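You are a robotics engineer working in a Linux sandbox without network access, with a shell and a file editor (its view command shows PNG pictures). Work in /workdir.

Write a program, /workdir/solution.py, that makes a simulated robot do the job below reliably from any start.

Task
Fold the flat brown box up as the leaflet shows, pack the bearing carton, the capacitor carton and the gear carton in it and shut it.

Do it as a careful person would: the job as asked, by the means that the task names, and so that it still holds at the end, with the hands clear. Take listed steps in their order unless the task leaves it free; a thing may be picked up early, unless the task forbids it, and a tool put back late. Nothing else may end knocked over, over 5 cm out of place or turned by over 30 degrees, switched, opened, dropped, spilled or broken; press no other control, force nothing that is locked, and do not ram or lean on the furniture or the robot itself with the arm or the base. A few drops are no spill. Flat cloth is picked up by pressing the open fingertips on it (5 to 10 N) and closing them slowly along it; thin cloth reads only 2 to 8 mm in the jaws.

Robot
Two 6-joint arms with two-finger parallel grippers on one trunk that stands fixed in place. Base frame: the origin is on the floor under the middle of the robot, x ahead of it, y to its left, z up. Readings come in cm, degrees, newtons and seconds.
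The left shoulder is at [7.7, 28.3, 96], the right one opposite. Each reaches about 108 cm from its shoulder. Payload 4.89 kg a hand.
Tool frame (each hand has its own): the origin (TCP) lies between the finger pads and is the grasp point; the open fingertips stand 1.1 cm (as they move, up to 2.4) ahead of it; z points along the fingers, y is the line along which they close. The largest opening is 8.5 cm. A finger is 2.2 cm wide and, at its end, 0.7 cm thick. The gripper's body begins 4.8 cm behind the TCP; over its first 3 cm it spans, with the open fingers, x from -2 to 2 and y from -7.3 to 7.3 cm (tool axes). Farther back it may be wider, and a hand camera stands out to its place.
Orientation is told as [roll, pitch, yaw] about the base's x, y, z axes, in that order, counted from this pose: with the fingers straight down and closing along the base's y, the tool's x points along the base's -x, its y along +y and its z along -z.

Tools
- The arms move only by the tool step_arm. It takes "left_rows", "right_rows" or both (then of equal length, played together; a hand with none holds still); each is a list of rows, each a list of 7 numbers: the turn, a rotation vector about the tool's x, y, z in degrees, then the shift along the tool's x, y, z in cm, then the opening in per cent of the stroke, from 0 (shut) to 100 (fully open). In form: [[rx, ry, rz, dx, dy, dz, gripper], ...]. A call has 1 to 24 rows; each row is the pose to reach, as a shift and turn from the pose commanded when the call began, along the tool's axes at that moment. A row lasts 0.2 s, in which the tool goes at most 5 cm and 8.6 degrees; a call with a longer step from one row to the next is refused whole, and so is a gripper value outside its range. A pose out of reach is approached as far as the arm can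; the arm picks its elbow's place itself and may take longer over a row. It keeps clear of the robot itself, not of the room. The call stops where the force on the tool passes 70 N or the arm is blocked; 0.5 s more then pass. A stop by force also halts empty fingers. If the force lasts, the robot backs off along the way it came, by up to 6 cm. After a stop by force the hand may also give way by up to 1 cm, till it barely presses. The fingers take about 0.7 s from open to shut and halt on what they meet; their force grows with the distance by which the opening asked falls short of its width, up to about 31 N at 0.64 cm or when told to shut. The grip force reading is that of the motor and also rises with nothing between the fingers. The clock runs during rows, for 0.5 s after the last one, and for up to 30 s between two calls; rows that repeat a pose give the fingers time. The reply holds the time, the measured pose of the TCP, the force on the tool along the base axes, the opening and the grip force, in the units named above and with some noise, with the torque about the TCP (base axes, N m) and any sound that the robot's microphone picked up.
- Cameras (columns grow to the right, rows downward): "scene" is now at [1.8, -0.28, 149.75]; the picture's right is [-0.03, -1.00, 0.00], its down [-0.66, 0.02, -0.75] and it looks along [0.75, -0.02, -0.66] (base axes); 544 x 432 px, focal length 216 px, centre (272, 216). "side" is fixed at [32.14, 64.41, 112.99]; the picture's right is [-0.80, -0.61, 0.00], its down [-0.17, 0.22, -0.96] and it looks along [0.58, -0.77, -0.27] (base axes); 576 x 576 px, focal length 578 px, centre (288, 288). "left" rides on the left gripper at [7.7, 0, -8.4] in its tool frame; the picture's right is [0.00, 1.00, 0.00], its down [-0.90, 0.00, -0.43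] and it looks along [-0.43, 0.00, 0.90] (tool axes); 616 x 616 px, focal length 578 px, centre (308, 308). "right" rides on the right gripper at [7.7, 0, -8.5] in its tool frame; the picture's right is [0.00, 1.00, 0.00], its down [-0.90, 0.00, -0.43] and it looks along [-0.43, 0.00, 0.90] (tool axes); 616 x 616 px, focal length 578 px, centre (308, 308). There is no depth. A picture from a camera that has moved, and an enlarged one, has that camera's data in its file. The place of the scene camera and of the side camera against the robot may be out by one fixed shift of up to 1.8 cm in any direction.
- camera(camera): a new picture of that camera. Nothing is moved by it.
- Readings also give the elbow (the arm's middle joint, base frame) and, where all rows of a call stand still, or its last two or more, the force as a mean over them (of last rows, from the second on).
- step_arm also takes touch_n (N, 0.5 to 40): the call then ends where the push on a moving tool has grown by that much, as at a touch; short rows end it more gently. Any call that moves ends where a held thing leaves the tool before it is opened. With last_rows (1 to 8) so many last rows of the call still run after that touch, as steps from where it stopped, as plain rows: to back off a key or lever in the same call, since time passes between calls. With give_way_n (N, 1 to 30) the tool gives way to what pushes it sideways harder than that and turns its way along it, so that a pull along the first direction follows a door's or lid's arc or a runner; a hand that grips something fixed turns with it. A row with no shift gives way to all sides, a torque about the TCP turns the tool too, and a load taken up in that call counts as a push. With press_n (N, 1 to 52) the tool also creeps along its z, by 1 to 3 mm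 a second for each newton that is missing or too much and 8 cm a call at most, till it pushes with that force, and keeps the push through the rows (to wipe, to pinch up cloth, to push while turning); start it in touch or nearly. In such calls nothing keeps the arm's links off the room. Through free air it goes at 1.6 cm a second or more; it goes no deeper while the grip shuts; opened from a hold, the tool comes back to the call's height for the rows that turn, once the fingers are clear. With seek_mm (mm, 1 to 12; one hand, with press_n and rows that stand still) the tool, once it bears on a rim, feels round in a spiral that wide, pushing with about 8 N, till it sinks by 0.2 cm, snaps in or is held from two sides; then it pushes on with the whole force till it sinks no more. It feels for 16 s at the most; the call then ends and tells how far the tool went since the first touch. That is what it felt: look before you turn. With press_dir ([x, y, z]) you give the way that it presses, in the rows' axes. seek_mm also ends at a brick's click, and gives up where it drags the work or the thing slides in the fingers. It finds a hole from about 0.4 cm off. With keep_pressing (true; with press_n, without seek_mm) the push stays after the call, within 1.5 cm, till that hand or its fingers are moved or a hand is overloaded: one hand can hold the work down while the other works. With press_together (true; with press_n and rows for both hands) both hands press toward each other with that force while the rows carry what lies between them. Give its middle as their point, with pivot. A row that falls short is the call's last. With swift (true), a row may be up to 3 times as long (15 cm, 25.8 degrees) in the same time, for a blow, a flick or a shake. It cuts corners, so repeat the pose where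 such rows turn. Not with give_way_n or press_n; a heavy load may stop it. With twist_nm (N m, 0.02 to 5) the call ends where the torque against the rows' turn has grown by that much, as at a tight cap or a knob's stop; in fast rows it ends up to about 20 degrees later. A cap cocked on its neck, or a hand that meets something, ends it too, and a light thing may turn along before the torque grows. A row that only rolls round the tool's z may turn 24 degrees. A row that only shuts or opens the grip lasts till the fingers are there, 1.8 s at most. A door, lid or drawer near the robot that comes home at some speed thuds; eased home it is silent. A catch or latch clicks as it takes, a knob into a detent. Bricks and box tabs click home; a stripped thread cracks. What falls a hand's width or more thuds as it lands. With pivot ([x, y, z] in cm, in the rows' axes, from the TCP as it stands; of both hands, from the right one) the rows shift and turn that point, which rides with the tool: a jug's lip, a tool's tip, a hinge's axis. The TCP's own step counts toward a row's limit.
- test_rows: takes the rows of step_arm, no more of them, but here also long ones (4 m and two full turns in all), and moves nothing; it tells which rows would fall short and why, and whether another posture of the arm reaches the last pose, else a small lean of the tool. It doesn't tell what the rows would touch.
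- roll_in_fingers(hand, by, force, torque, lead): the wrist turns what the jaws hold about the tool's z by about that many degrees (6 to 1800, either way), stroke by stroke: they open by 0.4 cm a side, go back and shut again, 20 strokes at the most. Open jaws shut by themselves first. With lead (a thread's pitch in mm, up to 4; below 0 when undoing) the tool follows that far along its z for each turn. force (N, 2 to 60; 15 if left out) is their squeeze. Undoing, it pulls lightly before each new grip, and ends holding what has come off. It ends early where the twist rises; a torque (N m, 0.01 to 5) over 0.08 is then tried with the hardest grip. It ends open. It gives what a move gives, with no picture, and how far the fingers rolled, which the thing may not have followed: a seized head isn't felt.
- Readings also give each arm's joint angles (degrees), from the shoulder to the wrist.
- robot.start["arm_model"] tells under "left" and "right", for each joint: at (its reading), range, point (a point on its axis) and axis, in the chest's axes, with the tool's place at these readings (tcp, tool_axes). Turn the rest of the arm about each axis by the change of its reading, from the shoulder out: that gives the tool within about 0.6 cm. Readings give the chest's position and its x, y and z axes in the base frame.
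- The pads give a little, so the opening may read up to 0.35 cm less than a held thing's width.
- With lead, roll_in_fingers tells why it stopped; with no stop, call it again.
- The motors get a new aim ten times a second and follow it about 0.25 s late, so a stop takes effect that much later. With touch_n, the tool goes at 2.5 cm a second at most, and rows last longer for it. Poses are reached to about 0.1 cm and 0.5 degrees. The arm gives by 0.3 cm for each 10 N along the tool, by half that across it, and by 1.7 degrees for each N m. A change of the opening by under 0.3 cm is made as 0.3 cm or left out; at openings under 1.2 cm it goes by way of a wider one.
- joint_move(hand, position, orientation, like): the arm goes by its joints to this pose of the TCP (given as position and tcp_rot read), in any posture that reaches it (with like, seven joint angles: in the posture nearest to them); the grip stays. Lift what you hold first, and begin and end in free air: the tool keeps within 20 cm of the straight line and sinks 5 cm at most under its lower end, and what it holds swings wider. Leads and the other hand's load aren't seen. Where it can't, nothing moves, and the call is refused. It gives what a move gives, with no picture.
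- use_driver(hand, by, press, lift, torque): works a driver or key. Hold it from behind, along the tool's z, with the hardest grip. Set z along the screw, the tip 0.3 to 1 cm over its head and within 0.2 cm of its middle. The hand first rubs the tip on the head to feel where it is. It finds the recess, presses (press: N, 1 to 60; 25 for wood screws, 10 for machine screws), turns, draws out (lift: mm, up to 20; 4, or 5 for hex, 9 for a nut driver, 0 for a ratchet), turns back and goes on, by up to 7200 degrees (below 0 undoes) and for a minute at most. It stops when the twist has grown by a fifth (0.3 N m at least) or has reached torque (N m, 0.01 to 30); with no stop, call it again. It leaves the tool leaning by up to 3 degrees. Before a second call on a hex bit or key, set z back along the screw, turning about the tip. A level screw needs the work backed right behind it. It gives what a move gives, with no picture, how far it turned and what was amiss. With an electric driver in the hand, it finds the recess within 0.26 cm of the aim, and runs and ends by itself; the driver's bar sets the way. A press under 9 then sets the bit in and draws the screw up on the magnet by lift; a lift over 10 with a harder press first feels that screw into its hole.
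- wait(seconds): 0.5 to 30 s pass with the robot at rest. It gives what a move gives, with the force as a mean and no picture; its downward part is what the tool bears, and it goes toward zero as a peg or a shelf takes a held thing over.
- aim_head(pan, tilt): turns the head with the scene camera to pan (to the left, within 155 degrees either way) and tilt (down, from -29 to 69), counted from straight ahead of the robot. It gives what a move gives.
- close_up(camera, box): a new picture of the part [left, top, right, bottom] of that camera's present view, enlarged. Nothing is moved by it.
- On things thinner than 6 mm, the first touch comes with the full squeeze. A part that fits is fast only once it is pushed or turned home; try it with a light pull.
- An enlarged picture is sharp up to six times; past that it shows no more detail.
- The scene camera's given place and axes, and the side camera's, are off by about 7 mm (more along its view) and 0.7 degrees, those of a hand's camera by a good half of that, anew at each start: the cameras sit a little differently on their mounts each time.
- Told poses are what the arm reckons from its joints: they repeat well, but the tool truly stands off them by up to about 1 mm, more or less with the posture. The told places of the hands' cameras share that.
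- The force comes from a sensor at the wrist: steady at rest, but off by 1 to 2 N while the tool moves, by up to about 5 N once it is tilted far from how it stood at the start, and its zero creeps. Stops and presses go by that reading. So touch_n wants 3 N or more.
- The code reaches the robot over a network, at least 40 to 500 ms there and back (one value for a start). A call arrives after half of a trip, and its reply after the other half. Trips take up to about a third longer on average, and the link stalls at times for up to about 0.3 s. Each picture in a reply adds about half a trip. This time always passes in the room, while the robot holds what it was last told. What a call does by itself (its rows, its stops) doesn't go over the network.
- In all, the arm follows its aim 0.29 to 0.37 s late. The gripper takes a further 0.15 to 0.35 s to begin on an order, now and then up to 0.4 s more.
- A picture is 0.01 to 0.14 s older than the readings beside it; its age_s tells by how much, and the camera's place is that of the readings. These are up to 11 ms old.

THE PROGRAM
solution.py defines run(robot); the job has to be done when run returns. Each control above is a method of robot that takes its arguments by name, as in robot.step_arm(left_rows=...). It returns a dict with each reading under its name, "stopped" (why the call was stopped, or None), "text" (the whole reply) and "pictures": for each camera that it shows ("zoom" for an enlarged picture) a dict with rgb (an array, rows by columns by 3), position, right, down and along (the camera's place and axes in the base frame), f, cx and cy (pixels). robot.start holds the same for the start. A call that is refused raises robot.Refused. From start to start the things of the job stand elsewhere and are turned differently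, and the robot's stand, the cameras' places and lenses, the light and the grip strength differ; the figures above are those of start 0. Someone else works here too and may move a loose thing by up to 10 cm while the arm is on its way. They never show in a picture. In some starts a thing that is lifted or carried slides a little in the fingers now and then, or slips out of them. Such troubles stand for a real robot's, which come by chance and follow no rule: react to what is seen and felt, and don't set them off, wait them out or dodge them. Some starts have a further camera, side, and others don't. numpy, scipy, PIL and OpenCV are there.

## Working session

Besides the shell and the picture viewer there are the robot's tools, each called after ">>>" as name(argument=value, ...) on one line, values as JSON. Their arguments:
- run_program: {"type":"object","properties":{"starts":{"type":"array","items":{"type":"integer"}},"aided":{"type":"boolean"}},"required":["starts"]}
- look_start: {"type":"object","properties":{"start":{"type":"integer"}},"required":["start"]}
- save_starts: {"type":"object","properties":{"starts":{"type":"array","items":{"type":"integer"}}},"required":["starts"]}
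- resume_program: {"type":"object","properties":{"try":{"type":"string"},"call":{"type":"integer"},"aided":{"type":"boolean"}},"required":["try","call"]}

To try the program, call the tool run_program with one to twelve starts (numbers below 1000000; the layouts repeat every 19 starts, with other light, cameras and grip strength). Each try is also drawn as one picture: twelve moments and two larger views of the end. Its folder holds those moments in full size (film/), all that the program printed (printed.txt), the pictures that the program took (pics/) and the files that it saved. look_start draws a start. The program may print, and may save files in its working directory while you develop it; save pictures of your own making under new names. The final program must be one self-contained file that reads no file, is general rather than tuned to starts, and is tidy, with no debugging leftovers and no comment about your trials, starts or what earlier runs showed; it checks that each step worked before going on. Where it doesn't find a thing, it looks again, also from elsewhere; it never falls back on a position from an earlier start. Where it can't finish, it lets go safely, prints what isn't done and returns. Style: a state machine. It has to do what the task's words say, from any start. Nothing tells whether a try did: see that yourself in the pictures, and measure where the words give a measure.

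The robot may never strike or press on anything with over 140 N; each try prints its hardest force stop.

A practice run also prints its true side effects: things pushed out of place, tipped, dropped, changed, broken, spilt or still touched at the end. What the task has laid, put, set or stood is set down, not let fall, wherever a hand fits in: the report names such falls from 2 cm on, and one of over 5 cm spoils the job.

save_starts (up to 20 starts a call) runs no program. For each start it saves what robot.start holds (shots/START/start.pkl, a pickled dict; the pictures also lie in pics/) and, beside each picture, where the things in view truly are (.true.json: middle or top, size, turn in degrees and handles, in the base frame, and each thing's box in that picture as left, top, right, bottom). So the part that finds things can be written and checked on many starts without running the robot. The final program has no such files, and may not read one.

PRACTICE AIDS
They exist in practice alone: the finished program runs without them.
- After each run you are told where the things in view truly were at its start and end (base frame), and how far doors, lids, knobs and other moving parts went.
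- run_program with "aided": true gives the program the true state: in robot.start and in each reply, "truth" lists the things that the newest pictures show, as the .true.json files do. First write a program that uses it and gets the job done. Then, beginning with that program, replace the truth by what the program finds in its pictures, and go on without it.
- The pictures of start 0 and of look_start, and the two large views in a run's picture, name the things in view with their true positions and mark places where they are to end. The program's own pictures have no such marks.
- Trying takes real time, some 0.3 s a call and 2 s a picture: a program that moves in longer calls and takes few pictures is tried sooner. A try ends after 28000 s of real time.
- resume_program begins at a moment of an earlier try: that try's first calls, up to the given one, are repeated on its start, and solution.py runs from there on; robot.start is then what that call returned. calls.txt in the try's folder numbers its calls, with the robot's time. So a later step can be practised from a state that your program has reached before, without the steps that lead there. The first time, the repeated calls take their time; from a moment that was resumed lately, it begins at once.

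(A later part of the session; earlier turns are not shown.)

```bash
cd /workdir/runs; for d in $(ls -d 06*_start3* | tail -3); do echo "## $d"; cut -c1-170 $d/log.txt | grep -v "^{\|bench t\|squeezed\|carried\|settled"; done
```

```text
## 060_start301
== survey 0.0
     locate 0.6222298 [116.2  18.6  84.    0. ]
     found [118.1   18.9   82.46] 0.8 err[46.6   6.9   6.46] -15.22
   NOTE 17.3 ['left hand out of reach, approached as far as the arm can: row 15 (row 15: joint 3 at its end (1 is at the shoulder); short by 0.7 cm and 1.0 degrees)']
   NOTE 19.2 ['left hand out of reach, approached as far as the arm can: row 1 (row 1: joint 3 at its end (1 is at the shoulder); short by 0.5 cm and 3.0 degrees)']
   NOTE 21.1 ['left hand out of reach, approached as far as the arm can: row 1 (row 1: joint 3 at its end (1 is at the shoulder); short by 1.9 cm and 7.0 degrees)', 'righ
     calibrated [117.53  17.26  84.26  -1.06] [-0.21 -0.2  -0.26 -0.2  -0.13 -0.19 -0.19] {'scene': array([ 1.09, -0.28, -0.18,  0.3 ,  0.55,  0.29]), 'left': array([-0.1
Trouble with finding the blank: the pictures of the blank do not agree.
== recover 21.1
   NOTE 23.4 ['left hand out of reach, approached as far as the arm can: row 1 (row 1: joint 3 at its end (1 is at the shoulder); short by 1.8 cm and 7.0 degrees)', 'righ
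== survey 23.4
     locate 0.6272626 [116.2  18.6  84.    0. ]
     found [118.05  19.    82.53] 0.6 err[46.55  7.    6.53] -15.36
   NOTE 42.6 ['left hand out of reach, approached as far as the arm can: row 15 (row 15: joint 3 at its end (1 is at the shoulder); short by 0.7 cm and 1.0 degrees)']
   NOTE 44.5 ['left hand out of reach, approached as far as the arm can: row 1 (row 1: joint 3 at its end (1 is at the shoulder); short by 0.6 cm and 4.0 degrees)']
   NOTE 46.5 ['left hand out of reach, approached as far as the arm can: row 1 (row 1: joint 3 at its end (1 is at the shoulder); short by 1.9 cm and 7.0 degrees)', 'righ
     calibrated [117.58  17.28  84.24  -1.06] [-0.24 -0.2  -0.24 -0.2  -0.12 -0.19 -0.17] {'scene': array([ 1.01,  0.04, -0.79,  0.21,  0.53,  0.16]), 'left': array([-0.0
Trouble with finding the blank: the pictures of the blank do not agree.
== recover 46.5
   NOTE 48.7 ['left hand out of reach, approached as far as the arm can: row 1 (row 1: joint 3 at its end (1 is at the shoulder); short by 1.8 cm and 8.0 degrees)', 'righ
== survey 48.7
     locate 0.626991 [116.2  18.6  84.    0. ]
     found [118.05  18.83  82.57] 0.7 err[46.55  6.83  6.57] -15.29
   NOTE 67.5 ['left hand out of reach, approached as far as the arm can: row 15 (row 15: joint 3 at its end (1 is at the shoulder); short by 0.7 cm and 1.0 degrees)']
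   NOTE 69.4 ['left hand out of reach, approached as far as the arm can: row 1 (row 1: joint 3 at its end (1 is at the shoulder); short by 0.6 cm and 4.0 degrees)']
   NOTE 71.4 ['left hand out of reach, approached as far as the arm can: row 1 (row 1: joint 3 at its end (1 is at the shoulder); short by 1.9 cm and 7.0 degrees)', 'righ
     calibrated [117.51  17.16  84.28  -1.02] [-0.25 -0.2  -0.26 -0.2  -0.15 -0.2  -0.2 ] {'scene': array([ 0.87, -0.17, -0.12,  0.23,  0.43,  0.16]), 'left': array([-0.1
Trouble with finding the blank: the pictures of the blank do not agree.
== recover 71.4
   NOTE 73.7 ['left hand out of reach, approached as far as the arm can: row 1 (row 1: joint 3 at its end (1 is at the shoulder); short by 1.8 cm and 8.0 degrees)', 'righ
== survey 73.7
     locate 0.62868065 [116.2  18.6  84.    0. ]
     found [118.12  18.92  82.44] 0.8 err[46.62  6.92  6.44] -15.16
   NOTE 92.9 ['left hand out of reach, approached as far as the arm can: row 15 (row 15: joint 3 at its end (1 is at the shoulder); short by 0.8 cm and 1.0 degrees)']
   NOTE 94.5 ['left hand out of reach, approached as far as the arm can: row 1 (row 1: joint 3 at its end (1 is at the shoulder); short by 0.5 cm and 3.0 degrees)']
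   NOTE 96.4 ['left hand out of reach, approached as far as the arm can: row 1 (row 1: joint 3 at its end (1 is at the shoulder); short by 1.9 cm and 7.0 degrees)', 'righ
     calibrated [117.5   17.28  84.15  -0.67] [-0.25 -0.21 -0.24 -0.2  -0.13 -0.21 -0.17] {'scene': array([ 0.95,  0.06, -0.68,  0.21,  0.55,  0.08]), 'left': array([-0.1
Trouble with finding the blank: the pictures of the blank do not agree.
== recover 96.4
   NOTE 98.6 ['left hand out of reach, approached as far as the arm can: row 1 (row 1: joint 3 at its end (1 is at the shoulder); short by 1.8 cm and 7.0 degrees)', 'righ
== survey 98.6
     locate 0.61899877 [116.2  18.6  84.    0. ]
     found [118.22  18.92  82.37] 0.8 err[46.72  6.92  6.37] -15.19
   NOTE 117.5 ['left hand out of reach, approached as far as the arm can: row 16 (row 16: joint 3 at its end (1 is at the shoulder); short by 1.3 cm and 1.0 degrees)']
   NOTE 119.4 ['left hand out of reach, approached as far as the arm can: row 1 (row 1: joint 3 at its end (1 is at the shoulder); short by 0.5 cm and 3.0 degrees)']
   NOTE 121.0 ['left hand out of reach, approached as far as the arm can: row 1 (row 1: joint 3 at its end (1 is at the shoulder); short by 1.9 cm and 7.0 degrees)', 'rig
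     calibrated [117.51  17.26  84.42  -1.04] [-0.26 -0.2  -0.21 -0.21 -0.15 -0.2  -0.15] {'scene': array([ 0.99, -0.22, -0.57,  0.21,  0.52,  0.15]), 'left': array([-0.0
Trouble with finding the blank: the pictures of the blank do not agree.
== recover 121.0
   NOTE 123.8 ['right hand out of reach, approached as far as the arm can: row 4 (row 4: joint 3 at its end (1 is at the shoulder); short by 1.6 cm and 0.0 degrees)']
   NOTE 124.8 ['left hand out of reach, approached as far as the arm can: row 1 (row 1: joint 3 at its end (1 is at the shoulder); short by 1.9 cm and 7.0 degrees)', 'rig
== survey 124.8
     locate 0.6198266 [116.2  18.6  84.    0. ]
     found [118.18  18.89  82.4 ] 0.9 err[46.68  6.89  6.4 ] -15.15
   NOTE 143.4 ['left hand out of reach, approached as far as the arm can: row 16 (row 16: joint 3 at its end (1 is at the shoulder); short by 1.2 cm and 1.0 degrees)']
   NOTE 145.2 ['left hand out of reach, approached as far as the arm can: row 1 (row 1: joint 3 at its end (1 is at the shoulder); short by 0.5 cm and 3.0 degrees)']
   NOTE 146.7 ['left hand out of reach, approached as far as the arm can: row 1 (row 1: joint 3 at its end (1 is at the shoulder); short by 1.9 cm and 7.0 degrees)', 'rig
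     calibrated [118.07  17.34  83.87  -0.96] [-0.22 -0.24 -0.25 -0.23 -0.22 -0.22 -0.22] {'scene': array([ 1.  ,  0.19, -0.72,  0.24,  0.49,  0.12]), 'left': array([ 0.1
Trouble with finding the blank: the pictures of the blank do not agree.
   NOTE 149.2 ['right hand out of reach, approached as far as the arm can: row 3 (row 3: joint 3 at its end (1 is at the shoulder); short by 1.0 cm and 0.0 degrees)']
   NOTE 150.2 ['left hand out of reach, approached as far as the arm can: row 1 (row 1: joint 3 at its end (1 is at the shoulder); short by 1.8 cm and 7.0 degrees)', 'rig
Not done: finding the blank, laying the blank ready, folding up the sides, turning in the front ears, raising the front wall, locking the front wall, turning in the back 
## 060_start304
== survey 0.0
     locate 0.5376259 [114.4  13.2  84.    6. ]
     found [112.4   14.97  85.43] 0.9 err[31.4  14.67  9.43] 19.93
   NOTE 19.2 ['left hand out of reach, approached as far as the arm can: row 16 (row 16: joint 3 at its end (1 is at the shoulder); short by 2.8 cm and 4.0 degrees)']
   NOTE 21.4 ['right hand out of reach, approached as far as the arm can: row 1 (row 1: joint 3 at its end (1 is at the shoulder); short by 1.0 cm and 8.0 degrees)']
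   NOTE 23.6 ['left hand out of reach, approached as far as the arm can: row 1 (row 1: joint 3 at its end (1 is at the shoulder); short by 1.6 cm and 8.0 degrees)', 'righ
     calibrated [113.84  13.29  83.46   2.87] [-0.23 -0.23 -0.3  -0.2  -0.3  -0.19 -0.29] {'scene': array([ 1.62, -1.09, -0.31,  0.55,  0.99,  0.09]), 'left': array([ 0.5
Trouble with finding the blank: the pictures of the blank do not agree.
== recover 23.6
   NOTE 26.8 ['left hand out of reach, approached as far as the arm can: row 3 (row 3: joint 3 at its end (1 is at the shoulder); short by 2.0 cm and 0.0 degrees)']
   NOTE 27.9 ['left hand out of reach, approached as far as the arm can: row 1 (row 1: joint 3 at its end (1 is at the shoulder); short by 1.2 cm and 6.0 degrees)', 'righ
== survey 27.9
     locate 0.5347597 [114.4  13.2  84.    6. ]
     found [112.52  14.9   85.34] 1.5 err[31.52 14.6   9.34] 20.45
   NOTE 48.9 ['left hand out of reach, approached as far as the arm can: row 16 (row 16: joint 3 at its end (1 is at the shoulder); short by 2.8 cm and 4.0 degrees)', 'ri
   NOTE 51.1 ['right hand out of reach, approached as far as the arm can: row 1 (row 1: joint 3 at its end (1 is at the shoulder); short by 0.6 cm and 4.0 degrees)']
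   NOTE 53.3 ['left hand out of reach, approached as far as the arm can: row 1 (row 1: joint 3 at its end (1 is at the shoulder); short by 1.6 cm and 8.0 degrees)', 'righ
     calibrated [113.76  13.31  83.64   3.02] [-0.31 -0.23 -0.29 -0.21 -0.3  -0.22 -0.3 ] {'scene': array([ 0.9 ,  0.37,  0.11, -0.25,  0.6 ,  0.06]), 'left': array([ 0.5
Trouble with finding the blank: the pictures of the blank do not agree.
== recover 53.3
   NOTE 56.5 ['left hand out of reach, approached as far as the arm can: row 3 (row 3: joint 3 at its end (1 is at the shoulder); short by 0.8 cm and 0.0 degrees)']
   NOTE 57.6 ['left hand out of reach, approached as far as the arm can: row 1 (row 1: joint 3 at its end (1 is at the shoulder); short by 1.2 cm and 6.0 degrees)', 'righ
== survey 57.6
     locate 0.5342603 [113.8  13.2  84.    9. ]
     found [113.74  13.89  83.81] 8.0 err[32.74 13.59  7.81] 26.97
   NOTE 78.7 ['left hand out of reach, approached as far as the arm can: row 16 (row 16: joint 3 at its end (1 is at the shoulder); short by 1.1 cm and 1.0 degrees)', 'ri
   NOTE 81.0 ['right hand out of reach, approached as far as the arm can: row 1 (row 1: joint 3 at its end (1 is at the shoulder); short by 0.8 cm and 4.0 degrees)']
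   NOTE 83.2 ['left hand out of reach, approached as far as the arm can: row 1 (row 1: joint 3 at its end (1 is at the shoulder); short by 1.3 cm and 7.0 degrees)', 'righ
     calibrated [115.05  12.8   83.75   2.81] [-0.21 -0.31 -0.19 -0.34 -0.25 -0.35 -0.25] {'scene': array([ 0.26, -1.53, -0.4 ,  0.7 ,  0.2 ,  0.06]), 'left': array([ 0.0
Trouble with finding the blank: the pictures of the blank do not agree.
== recover 83.2
   NOTE 86.9 ['left hand out of reach, approached as far as the arm can: row 5 (row 5: joint 3 at its end (1 is at the shoulder); short by 0.8 cm and 0.0 degrees)']
   NOTE 88.0 ['left hand out of reach, approached as far as the arm can: row 1 (row 1: joint 3 at its end (1 is at the shoulder); short by 1.0 cm and 6.0 degrees)', 'righ
== survey 88.0
     locate 0.5329349 [114.4  13.2  84.    6. ]
     found [112.89  14.66  85.06] 2.8 err[31.89 14.36  9.06] 21.80
   NOTE 108.7 ['left hand out of reach, approached as far as the arm can: row 16 (row 16: joint 3 at its end (1 is at the shoulder); short by 2.4 cm and 3.0 degrees)', 'r
   NOTE 111.1 ['right hand out of reach, approached as far as the arm can: row 1 (row 1: joint 3 at its end (1 is at the shoulder); short by 0.6 cm and 4.0 degrees)']
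   NOTE 113.2 ['left hand out of reach, approached as far as the arm can: row 1 (row 1: joint 3 at its end (1 is at the shoulder); short by 1.4 cm and 7.0 degrees)', 'rig
     calibrated [113.99  13.15  83.33   2.96] [-0.31 -0.23 -0.29 -0.18 -0.29 -0.18 -0.29] {'scene': array([ 1.13,  0.54, -0.33, -0.3 ,  0.69,  0.05]), 'left': array([ 0.5
Trouble with finding the blank: the pictures of the blank do not agree.
== recover 113.2
   NOTE 116.5 ['left hand out of reach, approached as far as the arm can: row 3 (row 3: joint 3 at its end (1 is at the shoulder); short by 1.0 cm and 0.0 degrees)']
   NOTE 117.6 ['left hand out of reach, approached as far as the arm can: row 1 (row 1: joint 3 at its end (1 is at the shoulder); short by 1.2 cm and 6.0 degrees)', 'rig
== survey 117.6
     locate 0.53398997 [113.8  13.2  84.    9. ]
     found [113.71  14.02  83.92] 7.3 err[32.71 13.72  7.92] 26.31
   NOTE 138.3 ['left hand out of reach, approached as far as the arm can: row 16 (row 16: joint 3 at its end (1 is at the shoulder); short by 1.3 cm and 1.0 degrees)', 'r
   NOTE 140.7 ['right hand out of reach, approached as far as the arm can: row 1 (row 1: joint 3 at its end (1 is at the shoulder); short by 0.7 cm and 4.0 degrees)']
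   NOTE 142.8 ['left hand out of reach, approached as far as the arm can: row 1 (row 1: joint 3 at its end (1 is at the shoulder); short by 1.3 cm and 7.0 degrees)', 'rig
     calibrated [114.63  13.04  83.48   4.9 ] [-0.22 -0.33 -0.26 -0.34 -0.28 -0.35 -0.29] {'scene': array([ 0.15, -1.2 , -0.53,  0.58,  0.17,  0.01]), 'left': array([-0.0
Trouble with finding the blank: the pictures of the blank do not agree.
== recover 142.8
   NOTE 146.1 ['left hand out of reach, approached as far as the arm can: row 4 (row 4: joint 3 at its end (1 is at the shoulder); short by 1.0 cm and 0.0 degrees)']
   NOTE 147.2 ['left hand out of reach, approached as far as the arm can: row 1 (row 1: joint 3 at its end (1 is at the shoulder); short by 1.0 cm and 6.0 degrees)', 'rig
== survey 147.2
     locate 0.5309498 [113.8  13.2  84.    9. ]
     found [113.52  13.84  83.67] 8.6 err[32.52 13.54  7.67] 27.63
   NOTE 168.0 ['left hand out of reach, approached as far as the arm can: row 16 (row 16: joint 3 at its end (1 is at the shoulder); short by 0.5 cm and 1.0 degrees)', 'r
   NOTE 170.2 ['right hand out of reach, approached as far as the arm can: row 1 (row 1: joint 3 at its end (1 is at the shoulder); short by 0.7 cm and 4.0 degrees)']
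   NOTE 173.2 ['left hand out of reach, approached as far as the arm can: row 1 (row 1: joint 3 at its end (1 is at the shoulder); short by 1.2 cm and 7.0 degrees)', 'rig
     calibrated [113.77  12.96  83.45   7.76] [-0.23 -0.28 -0.27 -0.27 -0.27 -0.26 -0.28] {'scene': array([ 0.32, -1.07,  0.01,  0.51,  0.25, -0.09]), 'left': array([-0.1
Trouble with finding the blank: the pictures of the blank do not agree.
   NOTE 177.8 ['left hand out of reach, approached as far as the arm can: row 1 (row 1: joint 3 at its end (1 is at the shoulder); short by 1.3 cm and 8.0 degrees)', 'rig
Not done: finding the blank, laying the blank ready, folding up the sides, turning in the front ears, raising the front wall, locking the front wall, turning in the back 
## 060_start309
== survey 0.0
     locate 0.63066703 [116.2   0.6  64.    0. ]
     found [116.54   0.83  62.91] -0.1 err[ 61.34  11.03 -13.09] 12.62
   NOTE 20.1 ['left hand out of reach, approached as far as the arm can: row 18 (row 18: joint 3 at its end (1 is at the shoulder); short by 0.4 cm and 0.0 degrees)', 'ri
Trouble with finding the blank: the arms were stopped (stopped in row 18 (left hand): the force on the tool passed its limit at 70 N (the readings are from after the stop
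== recover 20.1
   NOTE 22.3 ['left hand out of reach, approached as far as the arm can: row 3 (row 3: joint 3 at its end (1 is at the shoulder); short by 0.4 cm and 1.0 degrees)', 'stop
== survey 22.3
   NOTE 26.8 ['stops so far: 1, the hardest at 70 N']
   NOTE 30.4 ['stops so far: 1, the hardest at 70 N']
   NOTE 34.4 ['stops so far: 1, the hardest at 70 N']
     locate 0.59185594 [115.   11.4  68.    0. ]
     found [114.73  11.94  67.45] 0.9 err[59.53 22.14 -8.55] 13.62
   NOTE 44.7 ['left hand out of reach, approached as far as the arm can: row 18 (row 18: joint 3 at its end (1 is at the shoulder); short by 3.6 cm and 5.0 degrees)', 'st
   NOTE 47.6 ['right hand out of reach, approached as far as the arm can: row 2 (row 2: joint 3 at its end (1 is at the shoulder); short by 0.8 cm and 8.0 degrees)', 'sto
   NOTE 50.1 ['left hand out of reach, approached as far as the arm can: row 1 (row 1: joint 3 at its end (1 is at the shoulder); short by 1.2 cm and 7.0 degrees)', 'righ
     calibrated [117.34   9.57  67.49   1.99] [-0.3  -0.2  -0.22 -0.26 -0.27 -0.26 -0.27] {'scene': array([ 1.26, -0.84,  0.82,  0.39,  0.8 ,  0.6 ]), 'left': array([-0.3
Trouble with finding the blank: the pictures of the blank do not agree.
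== recover 50.1
   NOTE 53.4 ['left hand out of reach, approached as far as the arm can: row 1 (row 1: joint 3 at its end (1 is at the shoulder); short by 1.1 cm and 6.0 degrees)', 'righ
== survey 53.4
   NOTE 58.4 ['stops so far: 1, the hardest at 70 N']
   NOTE 61.9 ['stops so far: 1, the hardest at 70 N']
   NOTE 65.9 ['stops so far: 1, the hardest at 70 N']
     locate 0.59358686 [115.    5.4  68.    0. ]
     found [113.9    5.39  68.87] -0.8 err[58.7  15.59 -7.13] 11.93
   NOTE 77.5 ['left hand out of reach, approached as far as the arm can: row 18 (row 18: joint 3 at its end (1 is at the shoulder); short by 1.2 cm and 1.0 degrees)', 'ri
   NOTE 80.5 ['left hand out of reach, approached as far as the arm can: row 3 (row 3: joint 3 at its end (1 is at the shoulder); short by 0.5 cm and 4.0 degrees)', 'righ
   NOTE 83.2 ['left hand out of reach, approached as far as the arm can: row 1 (row 1: joint 3 at its end (1 is at the shoulder); short by 1.1 cm and 6.0 degrees)', 'righ
     calibrated [114.34   7.17  67.18   4.12] [-0.28 -0.35 -0.24 -0.35 -0.24 -0.34 -0.24] {'scene': array([-0.91,  0.23,  0.36, -0.21, -0.55, -0.15]), 'left': array([-0.1
Trouble with finding the blank: the pictures of the blank do not agree.
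== recover 83.2
   NOTE 86.6 ['left hand out of reach, approached as far as the arm can: row 1 (row 1: joint 3 at its end (1 is at the shoulder); short by 1.1 cm and 6.0 degrees)', 'righ
== survey 86.6
   NOTE 92.3 ['stops so far: 1, the hardest at 70 N']
   NOTE 96.0 ['stops so far: 1, the hardest at 70 N']
   NOTE 100.0 ['stops so far: 1, the hardest at 70 N']
     locate 0.59498876 [115.    3.6  68.    6. ]
     found [114.87   4.73  67.38] 6.0 err[59.67 14.93 -8.62] 18.70
   NOTE 110.9 ['right hand out of reach, approached as far as the arm can: row 18 (row 18: joint 3 at its end (1 is at the shoulder); short by 2.1 cm and 3.0 degrees)', '
   NOTE 113.5 ['right hand out of reach, approached as far as the arm can: row 2 (row 2: joint 3 at its end (1 is at the shoulder); short by 1.0 cm and 8.0 degrees)', 'st
   NOTE 115.9 ['left hand out of reach, approached as far as the arm can: row 1 (row 1: joint 3 at its end (1 is at the shoulder); short by 1.1 cm and 7.0 degrees)', 'rig
     calibrated [116.07   5.76  67.31   7.2 ] [-0.3  -0.32 -0.19 -0.29 -0.17 -0.33 -0.16] {'scene': array([-0.24, -0.61, -0.31,  0.43, -0.17,  0.11]), 'left': array([ 0.2
Trouble with finding the blank: the pictures of the blank do not agree.
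== recover 115.9
   NOTE 119.1 ['left hand out of reach, approached as far as the arm can: row 1 (row 1: joint 3 at its end (1 is at the shoulder); short by 0.9 cm and 5.0 degrees)', 'rig
== survey 119.1
   NOTE 124.9 ['stops so far: 1, the hardest at 70 N']
   NOTE 128.7 ['stops so far: 1, the hardest at 70 N']
   NOTE 132.8 ['stops so far: 1, the hardest at 70 N']
     locate 0.59297097 [115.    4.2  68.    6. ]
     found [115.14   5.2   66.93] 5.6 err[59.94 15.4  -9.07] 18.36
   NOTE 143.7 ['right hand out of reach, approached as far as the arm can: row 18 (row 18: joint 3 at its end (1 is at the shoulder); short by 2.0 cm and 3.0 degrees)', '
   NOTE 146.2 ['right hand out of reach, approached as far as the arm can: row 1 (row 1: joint 3 at its end (1 is at the shoulder); short by 0.5 cm and 4.0 degrees)', 'st
   NOTE 148.5 ['left hand out of reach, approached as far as the arm can: row 1 (row 1: joint 3 at its end (1 is at the shoulder); short by 1.0 cm and 6.0 degrees)', 'rig
     calibrated [115.07   4.97  67.83   9.24] [-0.3  -0.27 -0.2  -0.3  -0.22 -0.25 -0.2 ] {'scene': array([ 0.08, -0.51, -0.11,  0.41,  0.04, -0.06]), 'left': array([ 0.4
Trouble with finding the blank: the pictures of the blank do not agree.
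== recover 148.5
   NOTE 152.1 ['left hand out of reach, approached as far as the arm can: row 1 (row 1: joint 3 at its end (1 is at the shoulder); short by 0.9 cm and 6.0 degrees)', 'rig
== survey 152.1
   NOTE 157.9 ['stops so far: 1, the hardest at 70 N']
   NOTE 161.4 ['stops so far: 1, the hardest at 70 N']
   NOTE 165.4 ['stops so far: 1, the hardest at 70 N']
     locate 0.58980644 [112.6   4.2  72.    6. ]
     found [112.77   4.33  71.19] 5.6 err[57.57 14.53 -4.81] 18.36
   NOTE 175.7 ['left hand out of reach, approached as far as the arm can: row 18 (row 18: joint 3 at its end (1 is at the shoulder); short by 1.5 cm and 2.0 degrees)', 'r
   NOTE 179.5 ['right hand out of reach, approached as far as the arm can: row 3 (row 3: joint 3 at its end (1 is at the shoulder); short by 0.9 cm and 8.0 degrees)', 'st
   NOTE 181.9 ['left hand out of reach, approached as far as the arm can: row 1 (row 1: joint 3 at its end (1 is at the shoulder); short by 1.2 cm and 8.0 degrees)', 'rig
     calibrated [113.8    3.32  70.6    9.24] [-0.29 -0.25 -0.19 -0.35 -0.21 -0.32 -0.21] {'scene': array([ 0.55, -0.37, -0.02,  0.23,  0.33,  0.09]), 'left': array([ 0.3
Trouble with finding the blank: the pictures of the blank do not agree.
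   NOTE 185.1 ['left hand out of reach, approached as far as the arm can: row 1 (row 1: joint 3 at its end (1 is at the shoulder); short by 1.0 cm and 6.0 degrees)', 'rig
Not done: finding the blank, laying the blank ready, folding up the sides, turning in the front ears, raising the front wall, locking the front wall, turning in the back 
```

```bash
cd /workdir/dev && wc -l core.py model.py eyes.py eyes2.py job.py && cat eyes.py
```

```text
  273 core.py
  137 model.py
  217 eyes.py
  240 eyes2.py
  626 job.py
 1493 total


# ---------------------------------------------------------------- pictures

FLANKS = 0, 90, 180, 270  # a carton's upright faces, by their turn
BENCH_SHADE = 4.7  # the gear carton has the bench's hue, so pictures of cartons are scaled to show the bench this bright


def band(values, low, high, soft):
    """1 between low and high, fading to 0 over soft beyond them."""
    return np.clip(np.minimum(values - low, high - values) / soft + 1, 0, 1)


def likeness(colour, stuff):
    """How well colours (logarithms of red, green and blue) suit the card, the bench or a carton, from 0 to 1."""
    red, green, blue = np.moveaxis(colour, -1, 0)
    if stuff == "card":
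        return band(green - red, -0.30, -0.13, 0.07) * band(blue - red, -0.72, -0.37, 0.15) * band(red, 3.6, 9, 0.3)
    if stuff == "bearing":
        return band(blue - red, 0.3, 9, 0.2) * band(blue - green, 0.15, 9, 0.1)
    if stuff == "capacitor":
        return band(green - red, 0.15, 9, 0.12) * band(green - blue, 0.14, 9, 0.1)
    wood = band(green - red, -0.8, -0.33, 0.1) * band(blue - red, -9, -0.95, 0.2)
    return wood if stuff == "bench" else wood * band(red, BENCH_SHADE + 0.38, 9, 0.2)


class View:
    """A picture, the place where its camera is told to be, and the arms' outline at that time."""

    def __init__(self, camera, picture, balls, tint):
        self.camera = camera
        self.told = Pose(picture["position"], np.column_stack([picture[key] for key in ("right", "down", "along")]))
        self.pose = self.told
        self.focal, self.centre = picture["f"], vec(picture["cx"], picture["cy"]) - 0.5
        self.colour = np.log(cv2.GaussianBlur(np.float32(picture["rgb"]), (0, 0), 0.7) + 6) - np.float32(tint)
        self.balls = balls[np.linalg.norm(balls[:, :3] - self.told.place, axis=1) > balls[:, 3] + 0.5]

    def mounted(self, error):
        """Corrects the camera's pose by a shift and a rotation vector in its own axes."""
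        self.pose = self.told @ Pose(error[:3], Rotation.from_rotvec(error[3:], degrees=True).as_matrix())
        return self

    def without_cast(self, cast):
        neutral = copy(self)
        neutral.colour = self.colour - np.float32(cast)
        return neutral

    def without_print(self, point, dark):
        """A copy with the dark or the light lettering near a point wiped out, and with the bench at its usual shade."""
        plain = copy(self)
        size = 2 * int(0.3 * self.focal / np.linalg.norm(point - self.pose.place)) + 1
        plain.colour = cv2.morphologyEx(self.colour, cv2.MORPH_CLOSE if dark else cv2.MORPH_OPEN, np.ones((size, size)))
        bench = likeness(plain.colour, "bench") > 0.5
        if bench.mean() > 0.05:
            plain.colour += BENCH_SHADE - np.median(plain.colour[bench, 0])
        return plain

    def pixels(self, points):
        local = (points - self.pose.place) @ self.pose.axes
        return self.centre + self.focal * local[..., :2] / np.maximum(local[..., 2:], 0.1)

    def colour_at(self, pixels):
        grid = np.float32(pixels).reshape(len(pixels), -1, 2)
        return cv2.remap(self.colour, grid, None, cv2.INTER_LINEAR, borderMode=cv2.BORDER_REPLICATE).reshape(*pixels.shape[:-1], 3)

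    def shows(self, points):
        """Which points lie in the picture and not behind an arm."""
        pixels, rays, balls = self.pixels(points), points - self.pose.place, self.balls[:, :3] - self.pose.place
        inside = ((pixels > 3) & (pixels < np.array(self.colour.shape[1::-1]) - 4)).all(axis=-1)
        length = np.linalg.norm(rays, axis=-1, keepdims=True)
        along = rays / length @ balls.T
        behind = ((balls ** 2).sum(axis=1) - along ** 2 < self.balls[:, 3] ** 2) & (along > 0) & (along < length)
        return inside & ~behind.any(axis=-1)


class Map:
    """What a view shows of a level plane round a point: for each cell, its likeness to a stuff."""

    def __init__(self, view, stuff, middle, half, grain):
        self.eye, self.grain = view.pose.place, grain
        x, y = (np.arange(middle[k] - half, middle[k] + half, grain) for k in (0, 1))
        self.cells = np.stack([*np.meshgrid(x, y, indexing="ij"), np.full((len(x), len(y)), middle[2])], axis=-1)
        self.seen = np.array([view.shows(row) for row in self.cells])
        self.colour = view.colour_at(view.pixels(self.cells))
        self.likeness = np.float32(likeness(self.colour, stuff) * self.seen)

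    def silhouette(self, figure, state, left_out=()):
        """The cells that a figure covers, as the camera sees it."""
        cover, first = np.zeros(self.seen.shape, np.uint8), self.cells[0, 0]
        for name, pose in figure.poses(state).items():
            if name not in left_out:
                rays = pose @ figure.panels[name].corners - self.eye
                corners = self.eye + rays * (first[2] - self.eye[2]) / np.minimum(rays[:, 2:], -1)
                cv2.fillConvexPoly(cover, np.int32(16 * (corners - first)[:, 1::-1] / self.grain), 1, shift=4)
        return cover

    def score(self, figure, state, left_out=()):
        """Cells of other colours under the figure count against it. Those of its own count only for a whole figure."""
        worth = self.likeness * (1 if left_out else 2) - self.seen
        return (worth * self.silhouette(figure, state, left_out)).sum() * self.grain ** 2

    def locate(self, figure, state, yaws, shaded=()):
        """Slides the silhouette over the map at each turn, not minding shaded parts. Tells the best fit and its state."""
        worth, best = np.float32(np.where(self.seen, 2 * self.likeness - 1, -0.1)), (-np.inf, state)
        for yaw in yaws:
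            trial = vec(*state[:3], yaw, *state[4:])
            cover = self.silhouette(figure, trial)
            pattern = 1.0 * cover + self.silhouette(figure, trial, shaded) - cv2.dilate(cover, np.ones((7, 7), np.uint8))
            left, top, width, height = cv2.boundingRect(np.uint8(pattern != 0))
            pattern = np.float32(pattern[top:top + height, left:left + width])
            match = cv2.matchTemplate(worth, pattern, cv2.TM_CCORR) / np.abs(pattern).sum()
            if match.max() > best[0]:
                trial[:2] += self.grain * (np.unravel_index(match.argmax(), match.shape) - vec(top, left))
                best = match.max(), trial
        return best


class Figure:
    """A thing of flat parts. Its state is x, y, z and yaw, followed by the angles of its creases."""

    def __init__(self, stuff, panels, thickness, poses):
        self.stuff, self.panels, self.thickness, self.poses = stuff, panels, thickness, poses

    @classmethod
    def box(cls):
        return cls("card", PANELS, CARD, lambda state: panel_poses(level_pose(*state[:4]), dict(zip(RANGES, state[4:]))))

    @classmethod
    def carton(cls, name, size):
        faces = {"top": (ORIGIN.moved(size[2] * Z), size[0], size[1])}
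        for yaw in FLANKS:
            width, depth = size[:2] if yaw % 180 == 0 else size[1::-1]
            faces[yaw] = level_pose(0, 0, 0, yaw) @ Pose([0, -depth / 2, size[2] / 2], turn(U, 90)), width, size[2]
        panels = {key: Panel(None, across(-b / 2, b / 2, a / 2, a / 2)) for key, (_, a, b) in faces.items()}
        return cls(name, panels, 0.0, lambda state: {key: level_pose(*state) @ face[0] for key, face in faces.items()})


class Edges:
    """The rim points of a figure that a view should show, and the edges that the picture has near them."""

    def __init__(self, view, figure, state, reach, left_out=()):
        self.view = view
        poses = {name: pose for name, pose in figure.poses(state).items() if name not in left_out}
        self.parts, self.local, points, runs, outward, through = self._rims(figure, poses)
        seen = view.shows(points) & ~self._hidden(figure, poses, points)
        at = view.pixels(points)
        self.scale = view.focal / ((points - view.pose.place) @ view.pose.axes[:, 2])
        run, out, through = ((view.pixels(points + 0.01 * way) - at) / (0.01 * self.scale[:, None])
                             for way in (runs, outward, through))
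        length = np.linalg.norm(run, axis=1)
        normal = run[:, ::-1] * (1, -1) / length[:, None]
        facing = (normal * out).sum(axis=1)
        normal *= np.where(facing < 0, -1, 1)[:, None]
        seen &= length > 0.3
        self.parts, self.local, self.scale, self.normal = self.parts[seen], self.local[seen], self.scale[seen], normal[seen]
        self.strength, self.found = np.zeros(0), at[seen]
        if seen.any():
            cut = (through * normal).sum(axis=1) * figure.thickness
            self._search(figure.stuff, run[seen], cut[seen], np.abs(facing[seen]), reach)

    def _rims(self, figure, poses):
        """Rim points on the faces turned to the camera. Of creases, only those that stand out as a ridge."""
        sides = {name: np.sign((self.view.pose.place - pose @ figure.panels[name].corners[0]) @ pose.axes[:, 2])
                 for name, pose in poses.items()}
        rims = []
        for name, pose in poses.items():
            panel, normal, side = figure.panels[name], pose.axes[:, 2], sides[name]
            keep = np.ones(len(panel.rim), bool)
            for other in poses:
                if name == figure.panels[other].parent or other == panel.parent:
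                    if side > 0 or (sides[other] < 0 and poses[other].axes[:, 2] @ normal > cos(30)):
                        keep &= ~(panel if other == panel.parent else figure.panels[other]).on_crease(panel.rim)
            local, edge = panel.rim[keep] + side * figure.thickness / 2 * Z, panel.edge[keep]
            rims.append((np.full(len(local), name, object), local, pose @ local, panel.runs[edge] @ pose.axes.T,
                         panel.outward[edge] @ pose.axes.T, np.tile(-side * normal, (len(local), 1))))
        return map(np.concatenate, zip(*rims))

    def _hidden(self, figure, poses, points):
        hidden = np.zeros(len(points), bool)
        for name, pose in poses.items():
            eye, local = (self.view.pose.place - pose.place) @ pose.axes, (points - pose.place) @ pose.axes
            beyond = (local[:, 2] * np.sign(eye[2]) < -0.05) & (self.parts != name)
            share = local[beyond, 2:] / (local[beyond, 2:] - eye[2])
            hidden[beyond] |= figure.panels[name].holds(local[beyond] + share * (eye - local[beyond]), figure.thickness / 2)
        return hidden

    def _search(self, stuff, run, cut, facing, reach):
        """Seeks the strongest edge across each rim point; a cut face that shows adds a second edge behind it."""
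        grain, span, inner = 0.05, 2, 8
        count = int(reach / grain)
        offsets = grain * np.arange(-count - inner, count + inner + 1)
        across_rim = self.found[:, None] + (self.scale[:, None] * self.normal)[:, None] * offsets[:, None]
        along_rim = (self.scale[:, None] * run)[:, None] * np.linspace(-0.3, 0.3, 5)[:, None]
        colour = self.view.colour_at(across_rim[:, :, None] + along_rim[:, None]).mean(axis=2)
        contrast = np.sqrt(((np.roll(colour, span, axis=1) - np.roll(colour, -span, axis=1)) ** 2).mean(axis=2))
        rows, places = np.arange(len(run))[:, None], np.arange(inner, inner + 2 * count + 1)
        behind = np.round(np.maximum(cut, 0) / grain).astype(int)[:, None]
        strength = (np.sqrt(contrast[:, places]) + np.sqrt(contrast[rows, places + behind])) ** 2 / 4
        within = np.where((facing < 0.12) & (cut > 0), -3, np.clip(facing * 2 / grain, 3, 5)).astype(int)[:, None]
        strength *= 0.1 + 0.9 * likeness(colour[rows, places - within], stuff)
        best = np.argmax(strength * np.exp(-0.7 * (offsets[places] / reach) ** 2), axis=1)
        self.strength = strength[rows[:, 0], best]
        self.found = across_rim[rows[:, 0], places[best]]

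    def score(self):
        """Above zero for each rim point that has an edge by it, below for each that has none. An edge counts once."""
        apart = (self.found[:, None] - self.found) / self.scale[:, None, None]
        beside = np.abs((apart * self.normal[:, None]).sum(axis=2)) < 0.2
        sharing = (beside * np.maximum(0, 1 - np.linalg.norm(apart, axis=2) / 0.7)).sum(axis=1)
        return np.clip(0.4 * np.log(self.strength / 0.07 + 0.01), -0.6, 0.6) / sharing

    def misses(self, poses):
        """How far each edge that was found lies from its rim point, in cm."""
        points = np.empty_like(self.local)
        for name in set(self.parts):
            points[self.parts == name] = poses[name] @ self.local[self.parts == name]
        return ((self.view.pixels(points) - self.found) * self.normal).sum(axis=1) / self.scale
```

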